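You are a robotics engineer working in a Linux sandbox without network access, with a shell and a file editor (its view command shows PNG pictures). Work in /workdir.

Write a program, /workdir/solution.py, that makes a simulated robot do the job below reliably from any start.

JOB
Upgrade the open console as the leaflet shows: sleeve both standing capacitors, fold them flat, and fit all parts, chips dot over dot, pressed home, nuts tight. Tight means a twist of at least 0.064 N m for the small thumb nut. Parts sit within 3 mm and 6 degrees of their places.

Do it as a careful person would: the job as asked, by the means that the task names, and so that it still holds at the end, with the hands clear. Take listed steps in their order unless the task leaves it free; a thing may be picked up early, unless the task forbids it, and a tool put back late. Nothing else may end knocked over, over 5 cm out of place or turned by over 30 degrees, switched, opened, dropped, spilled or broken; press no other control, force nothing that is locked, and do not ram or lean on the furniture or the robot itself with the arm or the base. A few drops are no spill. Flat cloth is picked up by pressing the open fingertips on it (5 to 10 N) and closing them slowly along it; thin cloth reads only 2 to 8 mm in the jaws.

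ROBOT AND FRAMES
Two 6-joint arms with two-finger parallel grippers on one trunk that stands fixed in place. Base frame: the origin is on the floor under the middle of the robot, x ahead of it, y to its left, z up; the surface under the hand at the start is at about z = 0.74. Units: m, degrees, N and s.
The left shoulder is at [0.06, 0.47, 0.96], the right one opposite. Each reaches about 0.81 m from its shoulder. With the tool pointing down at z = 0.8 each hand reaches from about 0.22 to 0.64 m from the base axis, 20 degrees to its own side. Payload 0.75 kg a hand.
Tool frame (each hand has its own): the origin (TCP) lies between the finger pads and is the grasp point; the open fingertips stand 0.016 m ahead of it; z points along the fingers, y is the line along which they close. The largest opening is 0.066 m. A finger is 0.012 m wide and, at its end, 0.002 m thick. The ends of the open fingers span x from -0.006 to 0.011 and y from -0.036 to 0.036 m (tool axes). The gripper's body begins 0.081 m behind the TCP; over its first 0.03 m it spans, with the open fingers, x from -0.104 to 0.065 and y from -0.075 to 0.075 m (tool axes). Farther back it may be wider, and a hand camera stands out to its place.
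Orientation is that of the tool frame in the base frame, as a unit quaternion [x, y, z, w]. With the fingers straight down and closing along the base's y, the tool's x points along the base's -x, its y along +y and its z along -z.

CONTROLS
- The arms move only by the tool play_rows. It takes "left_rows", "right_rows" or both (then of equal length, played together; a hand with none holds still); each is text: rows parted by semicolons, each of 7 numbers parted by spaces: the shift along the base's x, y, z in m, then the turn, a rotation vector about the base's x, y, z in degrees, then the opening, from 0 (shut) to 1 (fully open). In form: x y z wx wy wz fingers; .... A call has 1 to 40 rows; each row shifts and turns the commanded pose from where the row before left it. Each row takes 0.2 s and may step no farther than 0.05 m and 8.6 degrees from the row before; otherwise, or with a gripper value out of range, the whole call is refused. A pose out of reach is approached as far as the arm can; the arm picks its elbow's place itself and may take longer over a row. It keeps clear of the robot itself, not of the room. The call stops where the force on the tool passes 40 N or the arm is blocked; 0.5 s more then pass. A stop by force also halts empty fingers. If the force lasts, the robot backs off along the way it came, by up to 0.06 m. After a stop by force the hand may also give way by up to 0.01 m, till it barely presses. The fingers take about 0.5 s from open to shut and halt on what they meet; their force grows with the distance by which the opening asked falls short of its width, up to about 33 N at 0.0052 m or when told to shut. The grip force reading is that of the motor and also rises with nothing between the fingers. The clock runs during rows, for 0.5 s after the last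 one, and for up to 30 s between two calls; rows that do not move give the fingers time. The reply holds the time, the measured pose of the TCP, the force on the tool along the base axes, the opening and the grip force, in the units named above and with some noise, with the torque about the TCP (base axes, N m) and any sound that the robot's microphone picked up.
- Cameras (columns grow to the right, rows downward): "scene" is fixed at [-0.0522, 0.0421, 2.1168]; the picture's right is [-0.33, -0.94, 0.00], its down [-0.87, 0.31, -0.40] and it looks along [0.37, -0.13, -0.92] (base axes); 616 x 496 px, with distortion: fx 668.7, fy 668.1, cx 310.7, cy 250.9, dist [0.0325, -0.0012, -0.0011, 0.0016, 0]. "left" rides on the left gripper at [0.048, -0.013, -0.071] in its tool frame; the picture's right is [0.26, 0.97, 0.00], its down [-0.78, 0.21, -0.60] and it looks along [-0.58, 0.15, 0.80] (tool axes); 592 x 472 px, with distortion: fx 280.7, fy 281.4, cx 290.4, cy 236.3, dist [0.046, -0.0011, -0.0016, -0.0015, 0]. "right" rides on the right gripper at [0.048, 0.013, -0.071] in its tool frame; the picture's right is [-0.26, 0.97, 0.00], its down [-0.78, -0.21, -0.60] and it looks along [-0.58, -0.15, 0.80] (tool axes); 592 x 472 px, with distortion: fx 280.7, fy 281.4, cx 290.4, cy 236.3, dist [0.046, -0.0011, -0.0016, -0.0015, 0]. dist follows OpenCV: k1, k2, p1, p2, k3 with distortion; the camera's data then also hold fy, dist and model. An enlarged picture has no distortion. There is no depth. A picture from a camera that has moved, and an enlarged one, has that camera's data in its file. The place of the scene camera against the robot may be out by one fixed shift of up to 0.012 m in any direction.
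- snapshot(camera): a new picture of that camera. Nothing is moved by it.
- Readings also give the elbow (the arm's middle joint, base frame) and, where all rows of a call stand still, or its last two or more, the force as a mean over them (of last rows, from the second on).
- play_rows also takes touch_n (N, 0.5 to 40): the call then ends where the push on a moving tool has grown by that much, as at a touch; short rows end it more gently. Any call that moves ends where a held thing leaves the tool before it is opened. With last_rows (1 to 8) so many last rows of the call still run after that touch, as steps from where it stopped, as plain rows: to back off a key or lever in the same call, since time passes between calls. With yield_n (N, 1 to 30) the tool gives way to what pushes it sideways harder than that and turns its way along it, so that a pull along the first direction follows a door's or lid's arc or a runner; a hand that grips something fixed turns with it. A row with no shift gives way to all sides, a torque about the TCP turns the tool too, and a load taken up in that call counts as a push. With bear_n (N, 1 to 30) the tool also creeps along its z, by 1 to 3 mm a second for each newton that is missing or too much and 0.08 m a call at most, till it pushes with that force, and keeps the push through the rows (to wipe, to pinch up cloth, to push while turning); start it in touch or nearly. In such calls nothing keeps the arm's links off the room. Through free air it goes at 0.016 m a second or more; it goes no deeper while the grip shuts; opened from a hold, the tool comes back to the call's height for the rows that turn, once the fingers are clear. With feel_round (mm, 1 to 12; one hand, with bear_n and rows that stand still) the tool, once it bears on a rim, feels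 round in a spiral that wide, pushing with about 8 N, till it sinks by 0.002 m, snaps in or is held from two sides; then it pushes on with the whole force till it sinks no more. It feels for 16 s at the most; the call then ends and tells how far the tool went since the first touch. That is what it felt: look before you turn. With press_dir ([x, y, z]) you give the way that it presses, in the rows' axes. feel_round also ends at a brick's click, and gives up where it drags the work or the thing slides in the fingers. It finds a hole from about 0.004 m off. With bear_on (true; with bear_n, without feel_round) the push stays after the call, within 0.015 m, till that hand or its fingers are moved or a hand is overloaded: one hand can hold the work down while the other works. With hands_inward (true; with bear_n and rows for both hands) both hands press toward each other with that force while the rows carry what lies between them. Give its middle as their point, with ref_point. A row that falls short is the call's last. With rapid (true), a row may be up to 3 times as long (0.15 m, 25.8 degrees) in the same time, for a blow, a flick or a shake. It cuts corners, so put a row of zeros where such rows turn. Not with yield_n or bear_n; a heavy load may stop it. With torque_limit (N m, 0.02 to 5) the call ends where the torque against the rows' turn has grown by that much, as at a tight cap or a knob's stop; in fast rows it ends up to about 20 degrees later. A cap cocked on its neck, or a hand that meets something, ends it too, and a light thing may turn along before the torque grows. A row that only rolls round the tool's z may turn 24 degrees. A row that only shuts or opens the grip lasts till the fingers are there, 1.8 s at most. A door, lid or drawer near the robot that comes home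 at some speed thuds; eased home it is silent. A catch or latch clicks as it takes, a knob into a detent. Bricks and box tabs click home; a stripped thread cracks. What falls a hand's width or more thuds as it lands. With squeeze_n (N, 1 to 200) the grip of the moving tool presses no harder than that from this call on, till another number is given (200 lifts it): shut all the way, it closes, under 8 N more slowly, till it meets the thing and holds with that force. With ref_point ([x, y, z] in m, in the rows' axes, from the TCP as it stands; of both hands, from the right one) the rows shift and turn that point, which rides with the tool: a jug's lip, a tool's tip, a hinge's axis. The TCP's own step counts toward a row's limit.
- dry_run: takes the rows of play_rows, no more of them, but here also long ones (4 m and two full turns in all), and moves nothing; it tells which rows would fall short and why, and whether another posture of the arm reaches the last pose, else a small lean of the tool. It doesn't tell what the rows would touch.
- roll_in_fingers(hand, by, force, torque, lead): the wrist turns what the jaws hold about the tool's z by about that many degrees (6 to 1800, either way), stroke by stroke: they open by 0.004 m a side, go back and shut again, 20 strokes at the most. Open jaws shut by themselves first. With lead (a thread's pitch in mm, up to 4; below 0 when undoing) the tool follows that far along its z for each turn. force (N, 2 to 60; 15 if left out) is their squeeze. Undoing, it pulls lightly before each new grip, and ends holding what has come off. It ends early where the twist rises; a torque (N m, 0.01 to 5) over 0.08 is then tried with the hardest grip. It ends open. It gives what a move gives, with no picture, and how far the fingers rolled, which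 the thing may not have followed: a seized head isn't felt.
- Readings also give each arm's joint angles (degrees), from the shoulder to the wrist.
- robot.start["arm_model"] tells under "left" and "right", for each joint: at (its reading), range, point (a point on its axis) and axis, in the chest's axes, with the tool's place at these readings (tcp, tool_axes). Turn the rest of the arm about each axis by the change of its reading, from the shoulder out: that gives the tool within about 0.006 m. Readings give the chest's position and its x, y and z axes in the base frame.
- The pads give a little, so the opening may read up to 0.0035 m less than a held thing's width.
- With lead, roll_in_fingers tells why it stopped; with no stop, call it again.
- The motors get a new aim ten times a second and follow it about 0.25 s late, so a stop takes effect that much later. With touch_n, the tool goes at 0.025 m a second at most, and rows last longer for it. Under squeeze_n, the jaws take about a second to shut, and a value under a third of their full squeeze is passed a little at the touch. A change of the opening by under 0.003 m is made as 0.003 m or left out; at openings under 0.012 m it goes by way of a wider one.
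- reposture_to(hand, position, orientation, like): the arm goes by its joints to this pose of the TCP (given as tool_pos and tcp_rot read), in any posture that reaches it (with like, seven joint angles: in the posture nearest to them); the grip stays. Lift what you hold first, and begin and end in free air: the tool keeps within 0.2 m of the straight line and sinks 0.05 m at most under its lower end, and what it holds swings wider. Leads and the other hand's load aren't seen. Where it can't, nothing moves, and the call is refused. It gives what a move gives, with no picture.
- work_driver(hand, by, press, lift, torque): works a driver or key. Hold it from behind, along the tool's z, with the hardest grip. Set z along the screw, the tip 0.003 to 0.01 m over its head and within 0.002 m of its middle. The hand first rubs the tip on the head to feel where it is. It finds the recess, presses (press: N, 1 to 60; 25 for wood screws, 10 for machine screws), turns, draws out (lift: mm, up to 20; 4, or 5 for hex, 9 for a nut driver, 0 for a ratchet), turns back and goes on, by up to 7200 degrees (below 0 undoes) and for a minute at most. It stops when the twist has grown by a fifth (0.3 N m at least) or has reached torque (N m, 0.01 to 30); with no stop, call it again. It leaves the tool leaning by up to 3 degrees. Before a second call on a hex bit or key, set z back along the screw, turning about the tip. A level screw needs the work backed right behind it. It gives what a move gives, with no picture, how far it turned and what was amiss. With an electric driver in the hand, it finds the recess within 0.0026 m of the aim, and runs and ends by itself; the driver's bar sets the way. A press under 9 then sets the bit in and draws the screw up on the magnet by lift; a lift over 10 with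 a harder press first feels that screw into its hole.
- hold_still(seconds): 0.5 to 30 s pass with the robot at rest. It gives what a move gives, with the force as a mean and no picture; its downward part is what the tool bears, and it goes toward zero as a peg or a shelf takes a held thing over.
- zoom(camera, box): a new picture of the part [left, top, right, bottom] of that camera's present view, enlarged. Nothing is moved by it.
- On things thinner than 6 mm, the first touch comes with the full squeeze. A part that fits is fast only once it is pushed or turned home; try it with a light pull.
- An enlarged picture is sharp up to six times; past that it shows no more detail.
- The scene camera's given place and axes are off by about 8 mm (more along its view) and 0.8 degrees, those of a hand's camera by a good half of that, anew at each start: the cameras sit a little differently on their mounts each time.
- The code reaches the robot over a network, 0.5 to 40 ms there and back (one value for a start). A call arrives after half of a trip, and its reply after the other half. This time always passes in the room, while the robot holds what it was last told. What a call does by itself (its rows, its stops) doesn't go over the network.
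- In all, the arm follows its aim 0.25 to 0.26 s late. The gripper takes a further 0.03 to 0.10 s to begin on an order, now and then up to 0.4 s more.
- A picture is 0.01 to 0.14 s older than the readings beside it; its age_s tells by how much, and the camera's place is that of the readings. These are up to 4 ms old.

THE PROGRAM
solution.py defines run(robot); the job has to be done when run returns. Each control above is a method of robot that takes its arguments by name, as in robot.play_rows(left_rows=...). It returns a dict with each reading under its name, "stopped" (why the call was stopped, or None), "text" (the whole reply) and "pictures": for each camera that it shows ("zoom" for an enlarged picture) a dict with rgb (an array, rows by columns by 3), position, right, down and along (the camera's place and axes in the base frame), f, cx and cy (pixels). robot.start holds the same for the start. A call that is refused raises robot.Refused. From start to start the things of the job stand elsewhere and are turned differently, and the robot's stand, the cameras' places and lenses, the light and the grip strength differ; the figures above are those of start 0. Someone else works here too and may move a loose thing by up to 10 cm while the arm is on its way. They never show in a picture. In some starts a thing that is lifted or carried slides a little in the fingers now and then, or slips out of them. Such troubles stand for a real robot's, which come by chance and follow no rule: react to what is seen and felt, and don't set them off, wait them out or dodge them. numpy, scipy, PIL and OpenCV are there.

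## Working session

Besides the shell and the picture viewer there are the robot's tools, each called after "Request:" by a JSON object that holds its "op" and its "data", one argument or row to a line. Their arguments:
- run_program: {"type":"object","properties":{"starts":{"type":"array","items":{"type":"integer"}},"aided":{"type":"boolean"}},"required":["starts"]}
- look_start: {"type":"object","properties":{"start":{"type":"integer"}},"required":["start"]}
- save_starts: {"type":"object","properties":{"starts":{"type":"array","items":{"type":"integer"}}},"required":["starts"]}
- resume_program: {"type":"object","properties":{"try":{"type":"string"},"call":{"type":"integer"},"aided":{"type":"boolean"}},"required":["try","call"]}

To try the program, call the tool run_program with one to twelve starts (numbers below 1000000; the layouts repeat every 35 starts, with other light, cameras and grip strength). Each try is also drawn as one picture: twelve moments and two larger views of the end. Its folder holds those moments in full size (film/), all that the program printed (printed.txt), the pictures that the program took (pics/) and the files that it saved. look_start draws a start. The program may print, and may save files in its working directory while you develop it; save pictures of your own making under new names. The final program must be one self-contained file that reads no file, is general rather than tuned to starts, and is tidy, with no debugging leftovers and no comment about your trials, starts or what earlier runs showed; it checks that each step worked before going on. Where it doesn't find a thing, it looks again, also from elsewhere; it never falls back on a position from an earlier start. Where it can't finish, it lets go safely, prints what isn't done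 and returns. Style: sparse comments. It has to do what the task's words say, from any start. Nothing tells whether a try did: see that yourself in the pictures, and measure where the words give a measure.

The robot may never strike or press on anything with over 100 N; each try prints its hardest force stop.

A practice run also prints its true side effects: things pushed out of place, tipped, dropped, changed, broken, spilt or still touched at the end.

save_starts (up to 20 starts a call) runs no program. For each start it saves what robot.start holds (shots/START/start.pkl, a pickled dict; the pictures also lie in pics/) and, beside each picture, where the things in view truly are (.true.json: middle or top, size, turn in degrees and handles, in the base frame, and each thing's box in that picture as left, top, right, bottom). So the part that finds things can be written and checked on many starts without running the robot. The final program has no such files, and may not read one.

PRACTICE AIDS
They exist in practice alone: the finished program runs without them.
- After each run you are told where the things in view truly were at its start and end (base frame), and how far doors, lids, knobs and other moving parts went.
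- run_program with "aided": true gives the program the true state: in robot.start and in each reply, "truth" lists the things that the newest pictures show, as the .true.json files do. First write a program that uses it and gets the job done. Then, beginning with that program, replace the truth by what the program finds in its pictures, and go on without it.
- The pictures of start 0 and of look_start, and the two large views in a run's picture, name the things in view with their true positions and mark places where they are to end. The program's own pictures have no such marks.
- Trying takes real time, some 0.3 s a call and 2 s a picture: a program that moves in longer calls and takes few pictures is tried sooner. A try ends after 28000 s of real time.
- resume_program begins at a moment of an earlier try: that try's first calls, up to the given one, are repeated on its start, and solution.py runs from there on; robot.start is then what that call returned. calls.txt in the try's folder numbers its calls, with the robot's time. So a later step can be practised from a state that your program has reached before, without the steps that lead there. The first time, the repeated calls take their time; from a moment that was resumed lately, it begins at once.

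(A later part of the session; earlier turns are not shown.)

```bash
cd /workdir; cat src/c_models.py; cat src/g_paint.py | head -c 17000
```

```text
from c_hand import *


# ---------------------------------------------------------------- the console
# Console frame: origin under its middle, x along it towards the A/V socket, y towards the cartridge slot.

PCB, SOCKET_TOP = 20.0, 24.4
CAPACITORS, CAP_PIVOT, CAP_TOP = ((-84, 2), (-52, 2)), 28.0, 52.0
STUDS, STUD_TOP = ((-20, -4), (70, -4)), 38.8
CAPACITOR = rod(0, 0, 6, (39.5 - CAP_PIVOT, CAP_TOP - CAP_PIVOT), weight=0.5)
LEAD = rod(0, 0, 2, (0, 60 - CAP_PIVOT))


def socket(x, y, pins, length, foot, top):
    rings = [rod(x + (i - (pins - 1) / 2) * 2.54, y + s * 7.62, 1.9, top, 1, 'gold', weight=0.6)
             for i in range(pins) for s in (-1, 1)]
    return [box(span(x, length), span(y, 20), (foot, top - 0.1), -1, 'black', corner=0.5),
            box(span(x, length - 8), span(y, 8), (top, top), 1, 'green'),
            rod(x - length / 2 + 2, y, 2.7, top, 1, 'white')] + rings


def outline(xs, ys, width=0.9):
    return ([box(span(x, width), ys, (PCB, PCB), 1, weight=0.5) for x in xs]
            + [box(xs, span(y, width), (PCB, PCB), 1, weight=0.5) for y in ys])


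def console_pieces():
    pieces = [box(261, 171.5, (2, 17.5), -1, corner=8, weight=0.3),
              box(249, 158.5, (PCB, PCB), 1, corner=4, weight=0.4)]
    for x, y, pins, length in ((-84, -56, 12, 33), (-30, -56, 12, 33), (28, -56, 14, 38), (25, -4, 20, 53)):
        pieces += socket(x, y, pins, length, PCB, SOCKET_TOP)
    pieces += [box(span(88, 52.7), span(-57.3, 14), (22.6, 24.3), -1, weight=0.5),
               box(span(104, 14), span(40, 48), (PCB, 27.1), 1, corner=0.5),
               box(span(104, 5.4), span(40, 36.4), (27.1, 27.1), -1),
               box(span(24, 55.6), span(56, 8.7), (PCB, 34.8), -1, corner=0.5),
               box(span(-102, 26.6), span(42, 50.6), (PCB, 41.7), 0, corner=1, weight=0.6),
               box(span(-102, 25.4), span(42, 49.5), (41.8, 41.8), -1, corner=1, weight=0.6),
               box(span(-52, 14.2), span(58, 8.2), (22.6, 22.6), 1),
               box(span(-52, 9.9), span(58, 4.2), (22.8, 32.7), -1),
               box(span(-52, 10), span(59.6, 1), (32.7, 38.5), 0, weight=0.3),
               rod(76, 64, 9.7, (PCB, 33.2), -1), rod(-110, -8, 6.5, (PCB, 41.2)),
               box(span(-111, 11), span(-28.7, 3.8), (PCB, 32.5), corner=2, weight=0.3)]
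    pieces += [rod(x, y, 3.5, (PCB, STUD_TOP), weight=0.4) for x, y in STUDS]
    pieces += [rod(x, y, 4.5, (22.3, 26.7), -1) for x, y in ((-76.1, 68.2), (-28.1, 70.2), (69.9, 36.2))]
    pieces += [box(span(24 + (i - 7.5) * 3, 1.55), span(56 + s * 1.8, 2), (34.9, 34.9), 1, weight=0.6)
               for i in range(16) for s in (-1, 1)]
    pieces += [box(span(x, 6), span(-72.1, 2.3), (21.8, 21.8), 1, corner=0.8) for x in (-106, -57, -2, 54)]
    pieces += [box(span(x, w), span(y, h), (21.9, 21.9), 1, weight=0.6) for x, y, w, h in (
        (-52.3, 25.9, 37, 5.8), (28.3, 29.9, 42.8, 5.8), (104.1, -11.3, 5.9, 23.6),
        (-84, -17.3, 5.8, 23.6), (-52, -17.3, 5.8, 23.6))]
    pieces += outline((-29.8, 80), (-25.25, 17)) + outline((-90.4, -77.6), (-35.3, 5))
    pieces += outline((-58.2, -45.6), (-35.3, 5))
    pieces += [box(span(x, w), 150, (PCB, PCB), 1, weight=0.5) for x, w in ((-122.6, 2.9), (123, 3.6))]
    pieces += [box(238, span(y, 2.9), (PCB, PCB), 1, weight=0.5) for y in (-77.6, 77.6)]
    return pieces


# ---------------------------------------------------------------- the tray
# Tray frame: origin on its floor, in the middle.

TABLE, FLOOR = 740.0, 745.0
PADS = ((-25, 280, 20, 36), (-25, 200, 20, 36), (-95, 300, 20, 40), (35, -205, 20, 56), (-35, -235, 20, 60),
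        (60, -305, 52, 18), (65, 295, 49, 25))
PEGS = ((-95, 230), (-95, 185))


TRAY_FLOOR, TRAY_LABEL = box(296, 716, (0, 0), 0, 'blue'), box(span(-137, 14), 67, (0, 0))
TABLE_TOP, MAT = box((-198, 215), 1040, (-5, -5), 0, 'beige'), box((-180.5, 216), 437, (-5, -5), -1, 'slate')
MAT_LINES = [box(span(-174.3, 1), 420, (-5, -5))] + [box((-170, 158), span(y, 1), (-5, -5)) for y in (-212.3, 212.3)]
LEAFLET = box((163, 300), (-280, 280), (-5, 10))


def tray_pieces():
    return ([box(span(s * 147.5, 4.6), 716, (-5, 6), -1, 'rim') for s in (-1, 1)]
            + [box(296, span(s * 357.5, 4.6), (-5, 6), -1, 'rim') for s in (-1, 1)]
            + [box(span(x, a), span(y, b), (0, 8), 1, 'pink', weight=2) for x, y, a, b in PADS]
            + [rod(x, y, 5.4, (0, 9), -1, 'rim') for x, y in PEGS])


# ---------------------------------------------------------------- the parts
# Each part's frame lies at the middle of its foot, with the console's axes once it is fitted.

PAD_POINTS = np.array([[x, 0, z] for x in np.arange(-0.8, 8, 1.4) for z in np.arange(15.5, 9, -1.0)])
TIP_MIDDLE = np.array([3.4, 0, TIP])
DEPTHS = np.array([-2.4, -1.6, -0.8, 0, 0.8, 1.6, 2.4, 3.2, 4.2, 5.5, 7.5, 10])


class Grip:
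    """Two opposite sides by which a part can be held: the axis across them and the box that they bound."""

    def __init__(self, axis, sides, cost=0.0, fits=True, slide=(0,), tip=TIP_MIDDLE):
        self.axis, self.lo, self.hi, self.cost, self.fits = axis, sides.lo, sides.hi, cost, fits
        self.slide, self.tip, self.width = slide, np.array(tip), (sides.hi - sides.lo)[axis]

    def holds(self):
        """For each way of coming in, tool poses in the part's frame and how poorly each holds."""
        across, middle, size = np.eye(3)[self.axis], (self.lo + self.hi) / 2, self.hi - self.lo
        others = [i for i in range(3) if i != self.axis]
        longer = np.eye(3)[max(others, key=lambda i: size[i])]
        for flip in (1, -1):
            for a in np.arange(48) * 7.5 * DEG:
                ahead = rot(across, a) @ np.eye(3)[others[1]]
                R = np.c_[np.cross(flip * across, ahead), flip * across, ahead]
                to_edge = np.min(size / 2 / (np.abs(ahead) + 1e-9))
                tips = np.array([middle + s * longer + (d - to_edge) * ahead for s in self.slide for d in DEPTHS])
                pads = (PAD_POINTS - self.tip) @ R.T + tips[:, None] - middle
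                area = 1.4 * np.clip(np.min((size / 2 - np.abs(pads))[..., others], -1) + 0.5, 0, 1).sum(1)
                poor = np.where(area > 4, 5 / (area + 1e-3), np.inf) + 0.02 * np.abs(np.repeat(self.slide, len(DEPTHS)))
                yield [pose(R, t - R @ self.tip) for t in tips], poor - 0.005 * np.tile(DEPTHS, len(self.slide))


class Kind:
    """What a part looks like, how it can be held, how it rests, and how else it may be propped up."""

    def __init__(self, name, pieces, hull, grips, rests, turns=1, two_ended=False, squeeze=15, props=()):
        self.name, self.shape, self.hull, self.grips, self.squeeze = name, Shape(pieces, 1.0), hull, grips, squeeze
        self.round, self.sketch = turns > 2, Shape([p for p in pieces if p.paint or p.weight > 0.55 or p.weight == 0.25], 1.0 if turns > 2 else 1.5)
        self.outer = np.concatenate([p.points for p in hull])
        self.middle = (self.outer.min(0) + self.outer.max(0)) / 2
        self.radius = norm(self.outer - self.middle).max()
        self.skin = np.concatenate([p.skin() for p in hull])
        self.lies = [pose(R, -R @ self.middle * [1, 1, 0] - EZ * np.min(self.outer @ R[2])) for R in (*rests, *props)]
        self.rests = self.lies[:len(rests)]
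        ends = [np.eye(4)] + [pose(rot(EY, np.pi), 2 * self.middle * EZ)] * two_ended
        self.likes = np.array([E @ pose(rot(EZ, 2 * np.pi * k / turns)) for E in ends for k in range(turns)])
        self._holds = None

    def holds(self):
        """Tool poses by way and place, their costs, and each way's grip."""
        if self._holds is None:
            count = len(DEPTHS) * max(len(g.slide) for g in self.grips)
            G, cost, grips = zip(*[(np.resize(G, (count, 4, 4)), np.resize(poor, count) + g.cost, g)
                                   for g in self.grips for G, poor in g.holds()])
            self._holds = np.array(G), np.array(cost), grips
        return self._holds


UPRIGHT, UPSIDE_DOWN = np.eye(3), rot(EX, np.pi)
ON_SIDES, ON_ENDS = ([rot(axis, s * np.pi / 2) for s in (1, -1)] for axis in (EX, EY))


def chip(name, pins, paint):
    length = pins * 2.54 + 1.6
    places = [((i - (pins - 1) / 2) * 2.54, s) for i in range(pins) for s in (-1, 1)]
    pieces = [box(length, 14, (4.6, 8), 0 if paint == 'orange' else -1, 'black'),
              box(length - 1, 13, (8.01, 8.01), 0, paint, weight=0),
              box(span(2, 21), 9, (8.02, 8.02), 0, 'print' if paint == 'black' else paint, weight=0),
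              rod(3.5 - length / 2, 0, 4.5, 8.1, 1, 'dot', weight=1.5)]
    pieces += [box(length - 2, span(s * 7.4, 0.8), (6.3, 6.3), 0, 'print', weight=0) for s in (-1, 1)]
    pieces += [box(length - 1, (s * 7.8, s * 7.8), (4.5, 6.5), 0, 'print', axis=1, facing=s, weight=0) for s in (-1, 1)]
    pieces += [box(span(x, 1.45), span(s * 7.4, 0.7), (4.5, 6.3), weight=0.25) for x, s in places]
    pieces += [box(span(x, 0.5), span(s * 7.62, 0.25), (0, 4.5), weight=0.08) for x, s in places]
    grips = [Grip(1, box(length, 15.6, (2.5, 8)), slide=(0, -length / 4, length / 4)),
             Grip(0, box(length, 14, (4.6, 8)), 0.1), Grip(2, box(length, 14, (0, 8)), 2, False)]
    return Kind(name, pieces, [box(length, 15.6, (0, 8))], grips, [UPRIGHT, *ON_SIDES, UPSIDE_DOWN])


def card():
    board = box(108, 40, (10.4, 12), 0, 'purple', corner=3)
    pieces = [board, rod(-45, 0, 4.65, 12.05), rod(45, 0, 4.65, 12.05),
              box(span(-28, 11.7), span(15.45, 6.9), (12, 15.3), 1, 'yellow')]
    pieces += [box(span(x, 7.85), span(13.85, 7.2), (12, 13.3), -1, weight=0.5) for x in (-8.05, 5.95, 19.85)]
    pieces += socket(0, 0, 20, 53, 12, 16.4) + [box(52, 18, (4.4, 10.4), -1, weight=0.2)]
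    hull = [board, box(53, 20, (0, 16.4)), box(span(-28, 11.7), span(15.45, 6.9), (12, 15.3))]
    grips = [Grip(1, box(100, 40, (7, 12)), slide=(0, -14, 14)), Grip(1, box(53, 20, (12, 16.4)), 1.0)]
    return Kind('upgrade card', pieces, hull, grips, [UPRIGHT, UPSIDE_DOWN])


def jack():
    body, tongue = box(15.8, 54, (5, 27), -1, 'black', corner=0.5), box(4.5, 36, (0, 5), -1, 'black', weight=0.5)
    pieces, barrels = [body, tongue], []
    for y, paint in ((-17.15, 'yellow'), (0, 'white'), (17.15, 'red')):
        barrels.append(rod(y, 17, 8.15, (9.8, 17.8), 0, 'any', axis=0, weight=0.6))
        pieces += [rod(0, y, 8.9, 27.1, 1, paint), rod(y, 17, 12, (8, 9.8), 1, paint, axis=0, weight=0.6)]
    return Kind('jack block', pieces + barrels, [body, tongue] + barrels, [Grip(1, body)],
                [rot(EY, 39 * DEG), rot(EY, -np.pi / 2), UPSIDE_DOWN], props=[UPRIGHT, rot(EY, 105 * DEG)])


def heat_sink():
    pieces = [box(25.2, 9, (0, 25), -1, 'black'), box(10.65, 5, (25.1, 25.1), -1, weight=0.6)]
    pieces += [box(span((i - 2.5) * 5, 1.05), span(y, 3.5), (0, 25), -1, 'black', weight=0.5 if i % 5 == 0 else 0.15)
               for i in range(6) for y in (-6.25, 6.25)]
    body = box(26, 16, (0, 25))
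    return Kind('heat sink', pieces, [body], [Grip(0, body), Grip(1, body, 0.2), Grip(2, body, 1, False)],
                [UPRIGHT, ON_SIDES[0], ON_ENDS[0], UPSIDE_DOWN], 2)


def lid():
    body = box(29.3, 53, (0.2, 10), 0, 'grey')
    pieces = [body] + [rod(0, y, 4.2, 10.05, -1, 'hole') for y in (-14, 14)]
    return Kind('modulator lid', pieces, [box(30.5, 54.5, (0, 10))], [Grip(0, body, slide=(0, -10, 10)), Grip(1, body, 0.2)],
                [UPRIGHT, ON_SIDES[0], ON_ENDS[0], UPSIDE_DOWN], 2)


def guide():
    body = box(72, 22, (0, 26), 0, 'grey', corner=2)
    pieces = [body, box(66.9, 16.9, (26.05, 26.05), -1, 'any', corner=1), box(57.5, 10.5, (-0.05, -0.05), -1, 'any', facing=-1)]
    return Kind('cartridge guide', pieces, [body], [Grip(1, body, slide=(0, -16, 16)), Grip(2, body, 1, False)],
                [UPRIGHT, ON_SIDES[0], UPSIDE_DOWN], 2)


def tube(name, diameter, bore, length, tone, paint, collar=0.0, slide=(0,), tip=TIP_MIDDLE, **more):
    body = rod(0, 0, diameter, (collar, length), tone, paint)
    solids = [body] + [rod(0, 0, 9.4, (0, collar), tone, paint)] * (collar > 0)
    holes = [rod(0, 0, bore, length + 0.05, -1, 'hole'), rod(0, 0, bore, -0.05, -1, 'hole', facing=-1)]
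    grips = [Grip(1, box(4, diameter, (collar, length)), slide=slide, tip=tip),
             Grip(2, box(0.8 * diameter, 0.8 * diameter, (0, length)), 1, False, (0, -2.5, 2.5, -5, 5))]
    rests = [UPRIGHT] * (length < 2 * diameter) + [ON_ENDS[0]] + [UPSIDE_DOWN] * (collar > 0)
    return Kind(name, solids + holes, solids, grips, rests, 24, collar == 0, **more)


MEMORY, BOOT, GRAPHICS = chip('memory chip', 12, 'black'), chip('boot chip', 14, 'orange'), chip('graphics chip', 20, 'black')
CARD, JACK, SINK, LID, GUIDE = card(), jack(), heat_sink(), lid(), guide()
SLEEVE = tube('sleeve', 8.5, 6.9, 26, 0, 'black', slide=(0, -6, 6), squeeze=5)
SPACER = tube('spacer', 11, 4.6, 11.4, 0, 'white')
NUT = tube('thumb nut', 13, 4.3, 13, 0, 'gold', 3.8, tip=(0, 0, TIP))
CHIPS = (BOOT, MEMORY, GRAPHICS)
KINDS = (SLEEVE, BOOT, MEMORY, SPACER, CARD, NUT, GRAPHICS, LID, SINK, JACK, GUIDE)

STEPS = ([(SLEEVE, (*at, CAP_PIVOT + 2)) for at in CAPACITORS]
         + [(BOOT, (28, -56, 21)), (MEMORY, (-30, -56, 21)), (MEMORY, (-84, -56, 21))]
         + [(SPACER, (*at, 20.6)) for at in STUDS] + [(CARD, (25, -4, 21.3))] + [(NUT, (*at, 33.4)) for at in STUDS]
         + [(GRAPHICS, (25, -4, 34.3)), (LID, (-102, 42, 33.5)), (SINK, (-52, 58, 22.6)),
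            (JACK, (104, 40, 20.9)), (GUIDE, (24, 56, PCB))])
from f_bench import *


# ---------------------------------------------------------------- telling the parts from the bench

# Colours are red over green, blue over green and brightness, all as logarithms.
PAINTS = {
    'black': [((-0.07, 0.1), (-0.1, 0.09), (0, 4.72)), ((-0.4, 0.15), (-0.2, 0.3), (0, 4.1))],
    'hole': [((-0.1, 0.4), (-0.9, 0.1), (0, 4.8))],
    'white': [((-0.1, 0.1), (-0.1, 0.14), (5.25, 9))], 'grey': [((-0.06, 0.07), (-0.08, 0.08), (4.85, 9))],
    'gold': [((0.02, 0.45), (-2, -0.33), (3.6, 9)), ((-0.05, 0.2), (-0.4, -0.12), (5.45, 9))],
    'orange': [((0.25, 0.9), (-1.2, -0.15), (4.6, 9))], 'purple': [((0.05, 0.7), (0.2, 1.1), (4.2, 9))],
    'green': [((-2, -0.25), (-0.45, -0.04), (4.2, 9))], 'yellow': [((-0.03, 0.3), (-2, -0.3), (4.8, 9))],
    'red': [((0.6, 2), (-0.3, 0.2), (4.2, 9))], 'print': [((-0.07, 0.1), (-0.1, 0.09), (0, 9))], 'any': [],
    'dot': [((-0.1, 0.15), (-0.2, 0.14), (5.15, 9))]}
# For each ground: its colour, how much darker a shadow makes it, and how well it tells the light.
GROUNDS = {'blue': ((-0.29, 0.19, 5.15), 0.55, 1), 'beige': ((0.05, -0.14, 5.3), 0.3, 0.5), 'slate': ((0, 0.02, 4.62), 0.1, 0.1),
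           'pink': ((0.33, 0.1, 5.3), 0.5, 0.02), 'rim': ((0, 0.02, 4.5), 2, 0.001), 'green': ((-0.95, -0.26, 4.7), 0.5, 0.03)}
STAT = []  #dev
EDGE_BONUS = 4
OUTLINE, MOTLEY = len(PAINTS) + 1, len(GROUNDS) + 1


def paint_map(shape, view, M):
    """The paints that the view shows of a shape, numbered from one, and the pixel where that map starts."""
    eye, u = apply(inv(M), view.camera[:3, 3]), view.project(apply(M, corners(shape.lo, shape.hi)))
< truncated lines 251-256 >
...index(p.paint) + 1, corner)
    return canvas, corner


@functools.cache
def stencils(kind, lie, grain):
    """For each heading, where the main paints and the outline of a lying part are, seen from above."""
    size = 2 * int(kind.radius / grain) + 3
    above = View({'rgb': np.zeros((size, size, 3)), 'f': 1e4 / grain, 'cx': size // 2, 'cy': size // 2},
                 pose(rot(EX, np.pi), 1e4 * EZ))
    out = []
    for turn in np.arange(0, 360 if kind is JACK else 180, 180 if kind.round and abs(kind.lies[lie][2, 2]) > 0.9 else 12) * DEG:
        canvas = np.zeros((size, size), np.uint8)
        seen, (x, y) = paint_map(kind.sketch, above, pose(rot(EZ, turn)) @ kind.lies[lie])
        canvas[y:y + len(seen), x:x + seen.shape[1]] = seen
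        masks = {k: np.float32(canvas == k) for k in range(1, OUTLINE) if np.sum(canvas == k) > 0.025 * np.count_nonzero(canvas)}
        if 1 in masks:
            masks[OUTLINE] = np.float32(canvas > 0) - cv2.erode(np.float32(canvas > 0), cv2.getStructuringElement(cv2.MORPH_CROSS, (3, 3)))
        out.append((turn, masks))
    return out


def settle(kind, M, terrain, lean=True):
    """Poses in which a part may come to rest near M: as it is, on what lies under its middle, or leaning."""
    poses = []
    for _ in range(2):
        middle = apply(M, kind.hull[0].middle)
        d = apply(M, kind.skin) - middle
        ground = np.minimum(terrain.height(middle + d * (1 - 1.5 / np.maximum(norm(d[:, :2]), 1.5))[:, None]), FLOOR + 45)
        if not poses:
            poses = [shift(0, 0, np.median(ground) - middle[2] - d[:, 2].min()) @ M]
            if np.ptp(ground) == 0 or not lean:
                return poses
        z, a, b = linprog([1, 0, 0], -np.c_[np.ones(len(d)), d[:, :2]], d[:, 2] - ground,
                          bounds=[(None, None), (-0.26, 0.26), (-0.26, 0.26)]).x
        M = shift(*middle[:2], z) @ pose(rot([b, -a, 0])) @ shift(-middle) @ M
    far, turn = apart(M, poses[0])
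    return poses + [M] * bool(far > 1.5 or turn > 4 * DEG)


def odds(kind, M):
    """Less than one for a way of lying that is rare for the kind."""
    if kind in (SLEEVE, JACK, NUT) or M[2, 2] > 0.7:
        return 1.0
    return 1.0 if kind in (*CHIPS, SPACER) and M[2, 2] < -0.7 else 0.6


def about_middle(kind, M, mm, degrees):
    """A prior on a part's pose from doubts along the world's axes, about its middle."""
    return carried(stiffness(mm, degrees), inv(shift(apply(M, kind.middle))) @ M)


class Sight:
    """A picture, and how much more each pixel looks like each paint than like the bare bench."""

    def __init__(self, bench, view, point, thorough=True):
        self.view, self.rim_ways = view, bench.tray[:3, :2]
        self.scale = view.f / max(apply(inv(view.camera), point)[2], 50)
        self.small = small = view.shrunk(min(2.2 / self.scale, 0.7))
        self.grain = view.f / small.f / self.scale
        ground = np.zeros(small.blocked.shape, np.uint8)
        tray, mat = (fit_edges(shape, view, M, 4 * self.scale, stiffness((3, 3, 0.1), (0.02, 0.02, 0.1)), finest=1.5).pose
                     for shape, M in ((TRAY, bench.tray), (MAT_EDGE, bench.mat)))
        layers = [(p, mat, p.paint) for p in (TABLE_TOP, MAT, *MAT_LINES, LEAFLET)]
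        layers += [(p, tray, p.paint) for p in (TRAY_FLOOR, TRAY_LABEL, *TRAY.pieces)]
        motley, board = 'motley' if thorough else None, CONSOLE.pieces[2:]
        low = [p for p in board if p.hi[2] < 25 and (p.flat or p.paint)]
        layers += [(p, bench.console, name) for p, name in zip(CONSOLE.pieces, (None, 'green'))]
        layers += [(p, bench.console, motley) for p in low if p.paint != 'gold'] + [(p, bench.console, None) for p in board if p not in low]
        layers += [(CAPACITOR, bench.console @ bench.capacitor(k), None) for k in (0, 1)]
        layers += [(p, part.pose, motley if part.kind is CARD else None) for part in bench.fitted for p in part.kind.hull]
        for p, M, name in layers:
            small.fill(ground, M, p.points, [None, *GROUNDS, 'motley'].index(name))
        ground[small.blocked > 0] = 0
        red, green, blue = cv2.split(small.rgb.astype(np.float32) + 15)
        colour = np.log([red / green, blue / green, (red + green + blue) / 3])
        strange, dim, light, weight = np.ones(ground.shape, np.float32), np.zeros(ground.shape, np.float32), 0 * colour, 1e-9
        near = np.ones((2 * int(1.7 / self.grain) + 1,) * 2, np.uint8)
        for k, (nominal, shade, trust) in enumerate(GROUNDS.values()):
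            here = ground == k + 1
            if np.count_nonzero(here) < 30:
                continue
            pixels = colour[:, here][:, ::5]
            pixels = pixels[:, norm(pixels[:2].T - nominal[:2]) < 0.2 + 0.3 * abs(nominal[0])]
            usual = (np.median(pixels, 1) if pixels.shape[1] > 5 else np.float32(nominal))[:, None, None]
            a, b, c = off = colour - usual
            plain = here & (a * a + b * b < 0.03) & (np.abs(c) < 0.25 + shade)
            plain &= np.abs(c - self._closed(c, plain) + 0.05) < 0.1 + 0.15 * shade
            share = self._spread(plain) + 0.01
            local = np.array([self._spread(v * plain) for v in off]) / share
            a, b, c = off - local
            dim += here * (1 if k == 2 else np.clip((4.95 - usual[2] - local[2]) / 0.5, 0, 0.8) * (k < 2))
            far = (a * a + b * b) / (0.1 + 0.25 * abs(nominal[0])) ** 2 + np.maximum(np.maximum(c - 0.08, -c - shade), 0) ** 2 / 0.02
            np.minimum(strange, 1 - np.exp(-far), out=strange, where=cv2.dilate(np.uint8(here), near) > 0)
            light += trust * share * (local + (usual - np.float32(nominal)[:, None, None]))
            weight += trust * share
        colour -= light / weight
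        np.minimum(strange, 0.8, out=strange, where=ground == MOTLEY)
        self.open = cv2.erode(np.uint8(ground > 0), near[:3, :3], borderValue=0).astype(np.float32)
        self.evidence = np.zeros((OUTLINE + 1,) + ground.shape, np.float32)
        clear = self.open * (ground != MOTLEY) * (cv2.morphologyEx(ground, cv2.MORPH_GRADIENT, np.pad(near, 1, 'edge')) == 0)
        self.matchers = Matcher(small, 1, 0), Matcher(small, 3, 0)
        self.rewards = np.array([clear * (6 + 3 * dim), 7 * clear]), np.array([clear * (3 + 0.5 * dim), 1.4 * clear])
        self.evidence[OUTLINE] = clear * dim * (self.matchers[0].maps[1].max(0) / 64 - 1)
        self.gains = np.zeros_like(self.evidence)
        for k, looks in enumerate(PAINTS.values()):
            far = [sum(np.square((c - c.clip(*within)) / soft) for c, within, soft in zip(colour, look, (0.09, 0.09, 0.2)))
                   for look in looks]
            like = np.exp(-np.min(far, 0, initial=20)) if looks else 0.8 - 0.3 * strange
            self.evidence[k + 1] = (strange * (1.25 * like - 0.25) + (1 - strange) * (0.88 * like - 1)) * self.open
            self.gains[k + 1] = self.evidence[k + 1] * (1 - 0.4 * dim) - self.open * (0.25 - 0.2 * dim)
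        self.gains[1 + list(PAINTS).index('dot')] *= 4

    def _closed(self, image, valid):
        """The image with dark patches of a part's size filled in."""
        window = np.ones((int(10 / self.grain) | 1,) * 2, np.uint8)
        small = cv2.morphologyEx(np.where(valid, cv2.blur(image, (3, 3)), -9)[::4, ::4], cv2.MORPH_OPEN, window[:3, :3])
        small = cv2.dilate(small, window)
        return cv2.resize(cv2.erode(np.where(small > -9, small, 9), window), image.shape[::-1], interpolation=cv2.INTER_NEAREST)

    def _spread(self, image):
        small = cv2.resize(np.float32(image), None, fx=1 / 8, fy=1 / 8, interpolation=cv2.INTER_AREA)
        return cv2.resize(cv2.GaussianBlur(small, (0, 0), 2 / self.grain), image.shape[::-1])

    def weigh(self, kind, M, reach=0):
        """How much of the picture a part explains, in square millimetres, at the best place within reach of M."""
        view, (h, w), middle = self.small, self.open.shape, apply(M, kind.middle)
        seen, corner = paint_map(kind.sketch, view, M)
        local = inv(view.camera) @ M
        P, along, out, tone, weight, _, _ = kind.sketch.edges(inv(local)[:3, 3])
        _, u, n = project_edges(view, local, P, along, out)
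        ticks = np.unique(np.round(np.linspace(-reach, reach, min(2 * reach + 1, 9)) / self.grain)).astype(np.int32)

        def at(x, y):
            x, y = np.clip(np.int32(x) + ticks[:, None], 0, w - 1), np.clip(np.int32(y) + ticks[:, None], 0, h - 1)
            return (x + w * y[:, None]).reshape(len(ticks) ** 2, -1)

        rows, columns = np.nonzero(seen)
        skip = 1 + len(rows) // 500 * (reach > 0)
        rows, columns = rows[::skip], columns[::skip]
        cells, area = at(columns + corner[0], rows + corner[1]), skip * (apply(inv(view.camera), middle)[2] / view.f) ** 2
        worth = area * self.gains.take(cells + h * w * np.int32(seen[rows, columns])).sum(1)
        inner = sample(np.pad(seen, 1), (u + n * 2 / self.grain - corner + 1)[None])[0] > 0
        marks = at(*np.round(u).T)
        matcher = self.matchers[reach > 3]
        y, x = (v // int(matcher.stride) for v in np.divmod(marks, w))
        support = matcher.maps[tone + 1, matcher.way(n), y, x] / 255
        reward, toll = (v.take(marks + h * w * np.int32(inner)) for v in self.rewards)
        worth += (support * reward - toll) @ weight * kind.sketch.step
        k = np.argmax(worth)
        step = ticks[[k % len(ticks), k // len(ticks)]]
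        worth = min(worth[k], worth[k] * odds(kind, M))
        return Part(kind, shift(view.on_level(view.project(middle) + step, middle[2]) - middle) @ M, worth,
                    area * self.open.take(cells[k]).sum() + 20)

    def judge(self, kind, fit):
        """Weighs an exact fit, also by its edges and by its dot or hole."""
        part = self.weigh(kind, fit.pose)
        mark = mark_shows(self.view, kind, fit.pose)
        part.worth = (part.worth + EDGE_BONUS * odds(kind, fit.pose) * max(fit.score - 0.5, 0) * fit.seen) * (0.6 if mark is False else 1)
        part.dotted = bool(mark)
        part.score = fit.score  #dev
        size = kind.shape.hi - kind.shape.lo
        length = fit.pose[:3, np.argmax(size)]
        if not mark and np.abs(length @ self.rim_ways).max() > 0.985:
            # The shadow of the tray's rim goes on beyond the ends, but a part does not.
            part.worth -= max(0, *[self.weigh(kind, shift(side * size.max() * length) @ fit.pose, 1).worth for side in (-1, 1)])
        return part

    def polish(self, kind, M, tilt=3):
        return self.judge(kind, fit_edges(kind.shape, self.view, M, 2 * self.scale, about_middle(kind, M, (3, 3, 1), (tilt, tilt, 6))))

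    def trace(self, part, terrain):
        """Weighed fits of a part that is expected near a known pose."""
        kind, fits = part.kind, []
        for M in (part.pose, *settle(kind, part.pose, terrain)):
            M = track(kind.shape, self.view, M, 9, about_middle(kind, M, (3, 3, 1.5), (4, 4, 6)), range(-16, 17, 8), grain=0.5).pose
            fits += [self.polish(kind, N) for N in (M, settle(kind, M, terrain)[-1])]
        return [max(fits, key=lambda f: f.worth)]

    def guesses(self, kind, point, radius):
        """Rough poses of parts that may lie within the radius of a point."""
        grain = max(1.2, kind.radius / 14)
        n, margin = int(radius / grain), int(kind.radius / grain) + 1
        steps = np.arange(-n - margin, n + margin + 1) * grain
        grid = np.stack(np.meshgrid(point[0] + steps, point[1] - steps, [point[2] + 6]), -1)[:, :, 0]
        u, inner = self.small.project(grid), grid[margin:-margin, margin:-margin]
        maps = functools.cache(lambda k: sample(cv2.blur(self.evidence[k], (3, 3)), u) * np.float32(self.small.free(u, 0)))
        for lie, rest in enumerate(kind.lies):
            turns, masks = zip(*stencils(kind, lie, grain))
            area = sum(mask.sum() for k, mask in masks[0].items() if k != OUTLINE)
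            if sum(np.sum(maps(k) > 0.3) for k in masks[0]) < 0.12 * area:
                continue
            sums = np.array([sum(cv2.matchTemplate(maps(k), mask, cv2.TM_CCORR) for k, mask in m.items() if maps(k).any())
                             for m in masks])
            best = sums.max(0)
            for _ in range(5):
                i, j = np.unravel_index(np.argmax(best), best.shape)
                if best[i, j] < 0.08 * area:
                    break
                yield Part(kind, pose(rot(EZ, turns[np.argmax(sums[:, i, j])]), inner[i, j]) @ rest, best[i, j] * grain ** 2)
                cv2.circle(best, (int(j), int(i)), int(max(0.8 * kind.radius, 9) / grain), 0, -1)

    def parts(self, kinds, point, radius, terrain, expected=None):
        """Weighed fits of parts within the radius of a point."""
        fits, eye = [], self.view.camera[:3, 3]
        for guess in strongest([g for kind in kinds for g in self.guesses(kind, point, radius)], 0.1, 36):
            kind = guess.kind
            for turn in (0, 180)[:2 if len(kind.likes) == 1 and kind is not JACK else 1]:
                M = settle(kind, turned(kind, guess.pose, turn), terrain, False)[0]
                middle, top = apply(M, kind.middle), apply(M, kind.outer)[:, 2].max()
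                above = 0.5 * (middle[2] + top) - point[2] - 6
                fits.append(self.weigh(kind, shift((eye - middle) * [1, 1, 0] * above / (eye[2] - middle[2])) @ M, 7))
        better = []
        for fit in strongest([f for f in fits if f.likeness > -0.2], 0.0, 8):
            kind = fit.kind
            fit = max([self.weigh(kind, turned(kind, fit.pose, turn), 3) for turn in (-7, 0, 7)], key=lambda f: f.worth)
            if fit.likeness > -0.1:
                better += [self.weigh(kind, M, 2) for M in settle(kind, fit.pose, terrain)]
        fits = [self.polish(fit.kind, fit.pose) for fit in strongest([f for f in better if f.likeness > 0.02], 0.0, 5)]
        fits += self.trace(expected, terrain) if expected else []
        return [f for f in fits if f.likeness > 0.1 and f.worth > 30 and in_view(self.view, f) > 0.5]


def in_view(view, part):
    return view.free(view.project(apply(part.pose, part.kind.skin))).mean()


def mark_shows(view, kind, M):
    """Whether a chip's dot, or the bore of a standing nut or spacer, is where M has it; None where the view can't tell."""
    eye = apply(inv(M), view.camera[:3, 3])
    marks = [p for p in kind.shape.pieces if p.paint in ('dot', 'hole') and angle(eye, p.facing * EZ) < (62 if p.tone > 0 else 45) * DEG]
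    if not marks or kind not in (*CHIPS, NUT, SPACER):
        return None
    ring = spin(2, np.arange(12) * 30 * DEG) @ EX
    u = view.project(apply(M, marks[0].middle + np.array([(0.8 if kind in CHIPS else 1.4) * ring, 3.4 * ring])))
    if not view.free(u[0]).all():
        return None
    inside, outside = sample(view.soft(0.7), u)[..., 2 if kind in CHIPS else 0] + 10
    STAT.append((kind.name, np.sort(inside)[2] / np.median(outside), np.sort(outside)[2] / n
```

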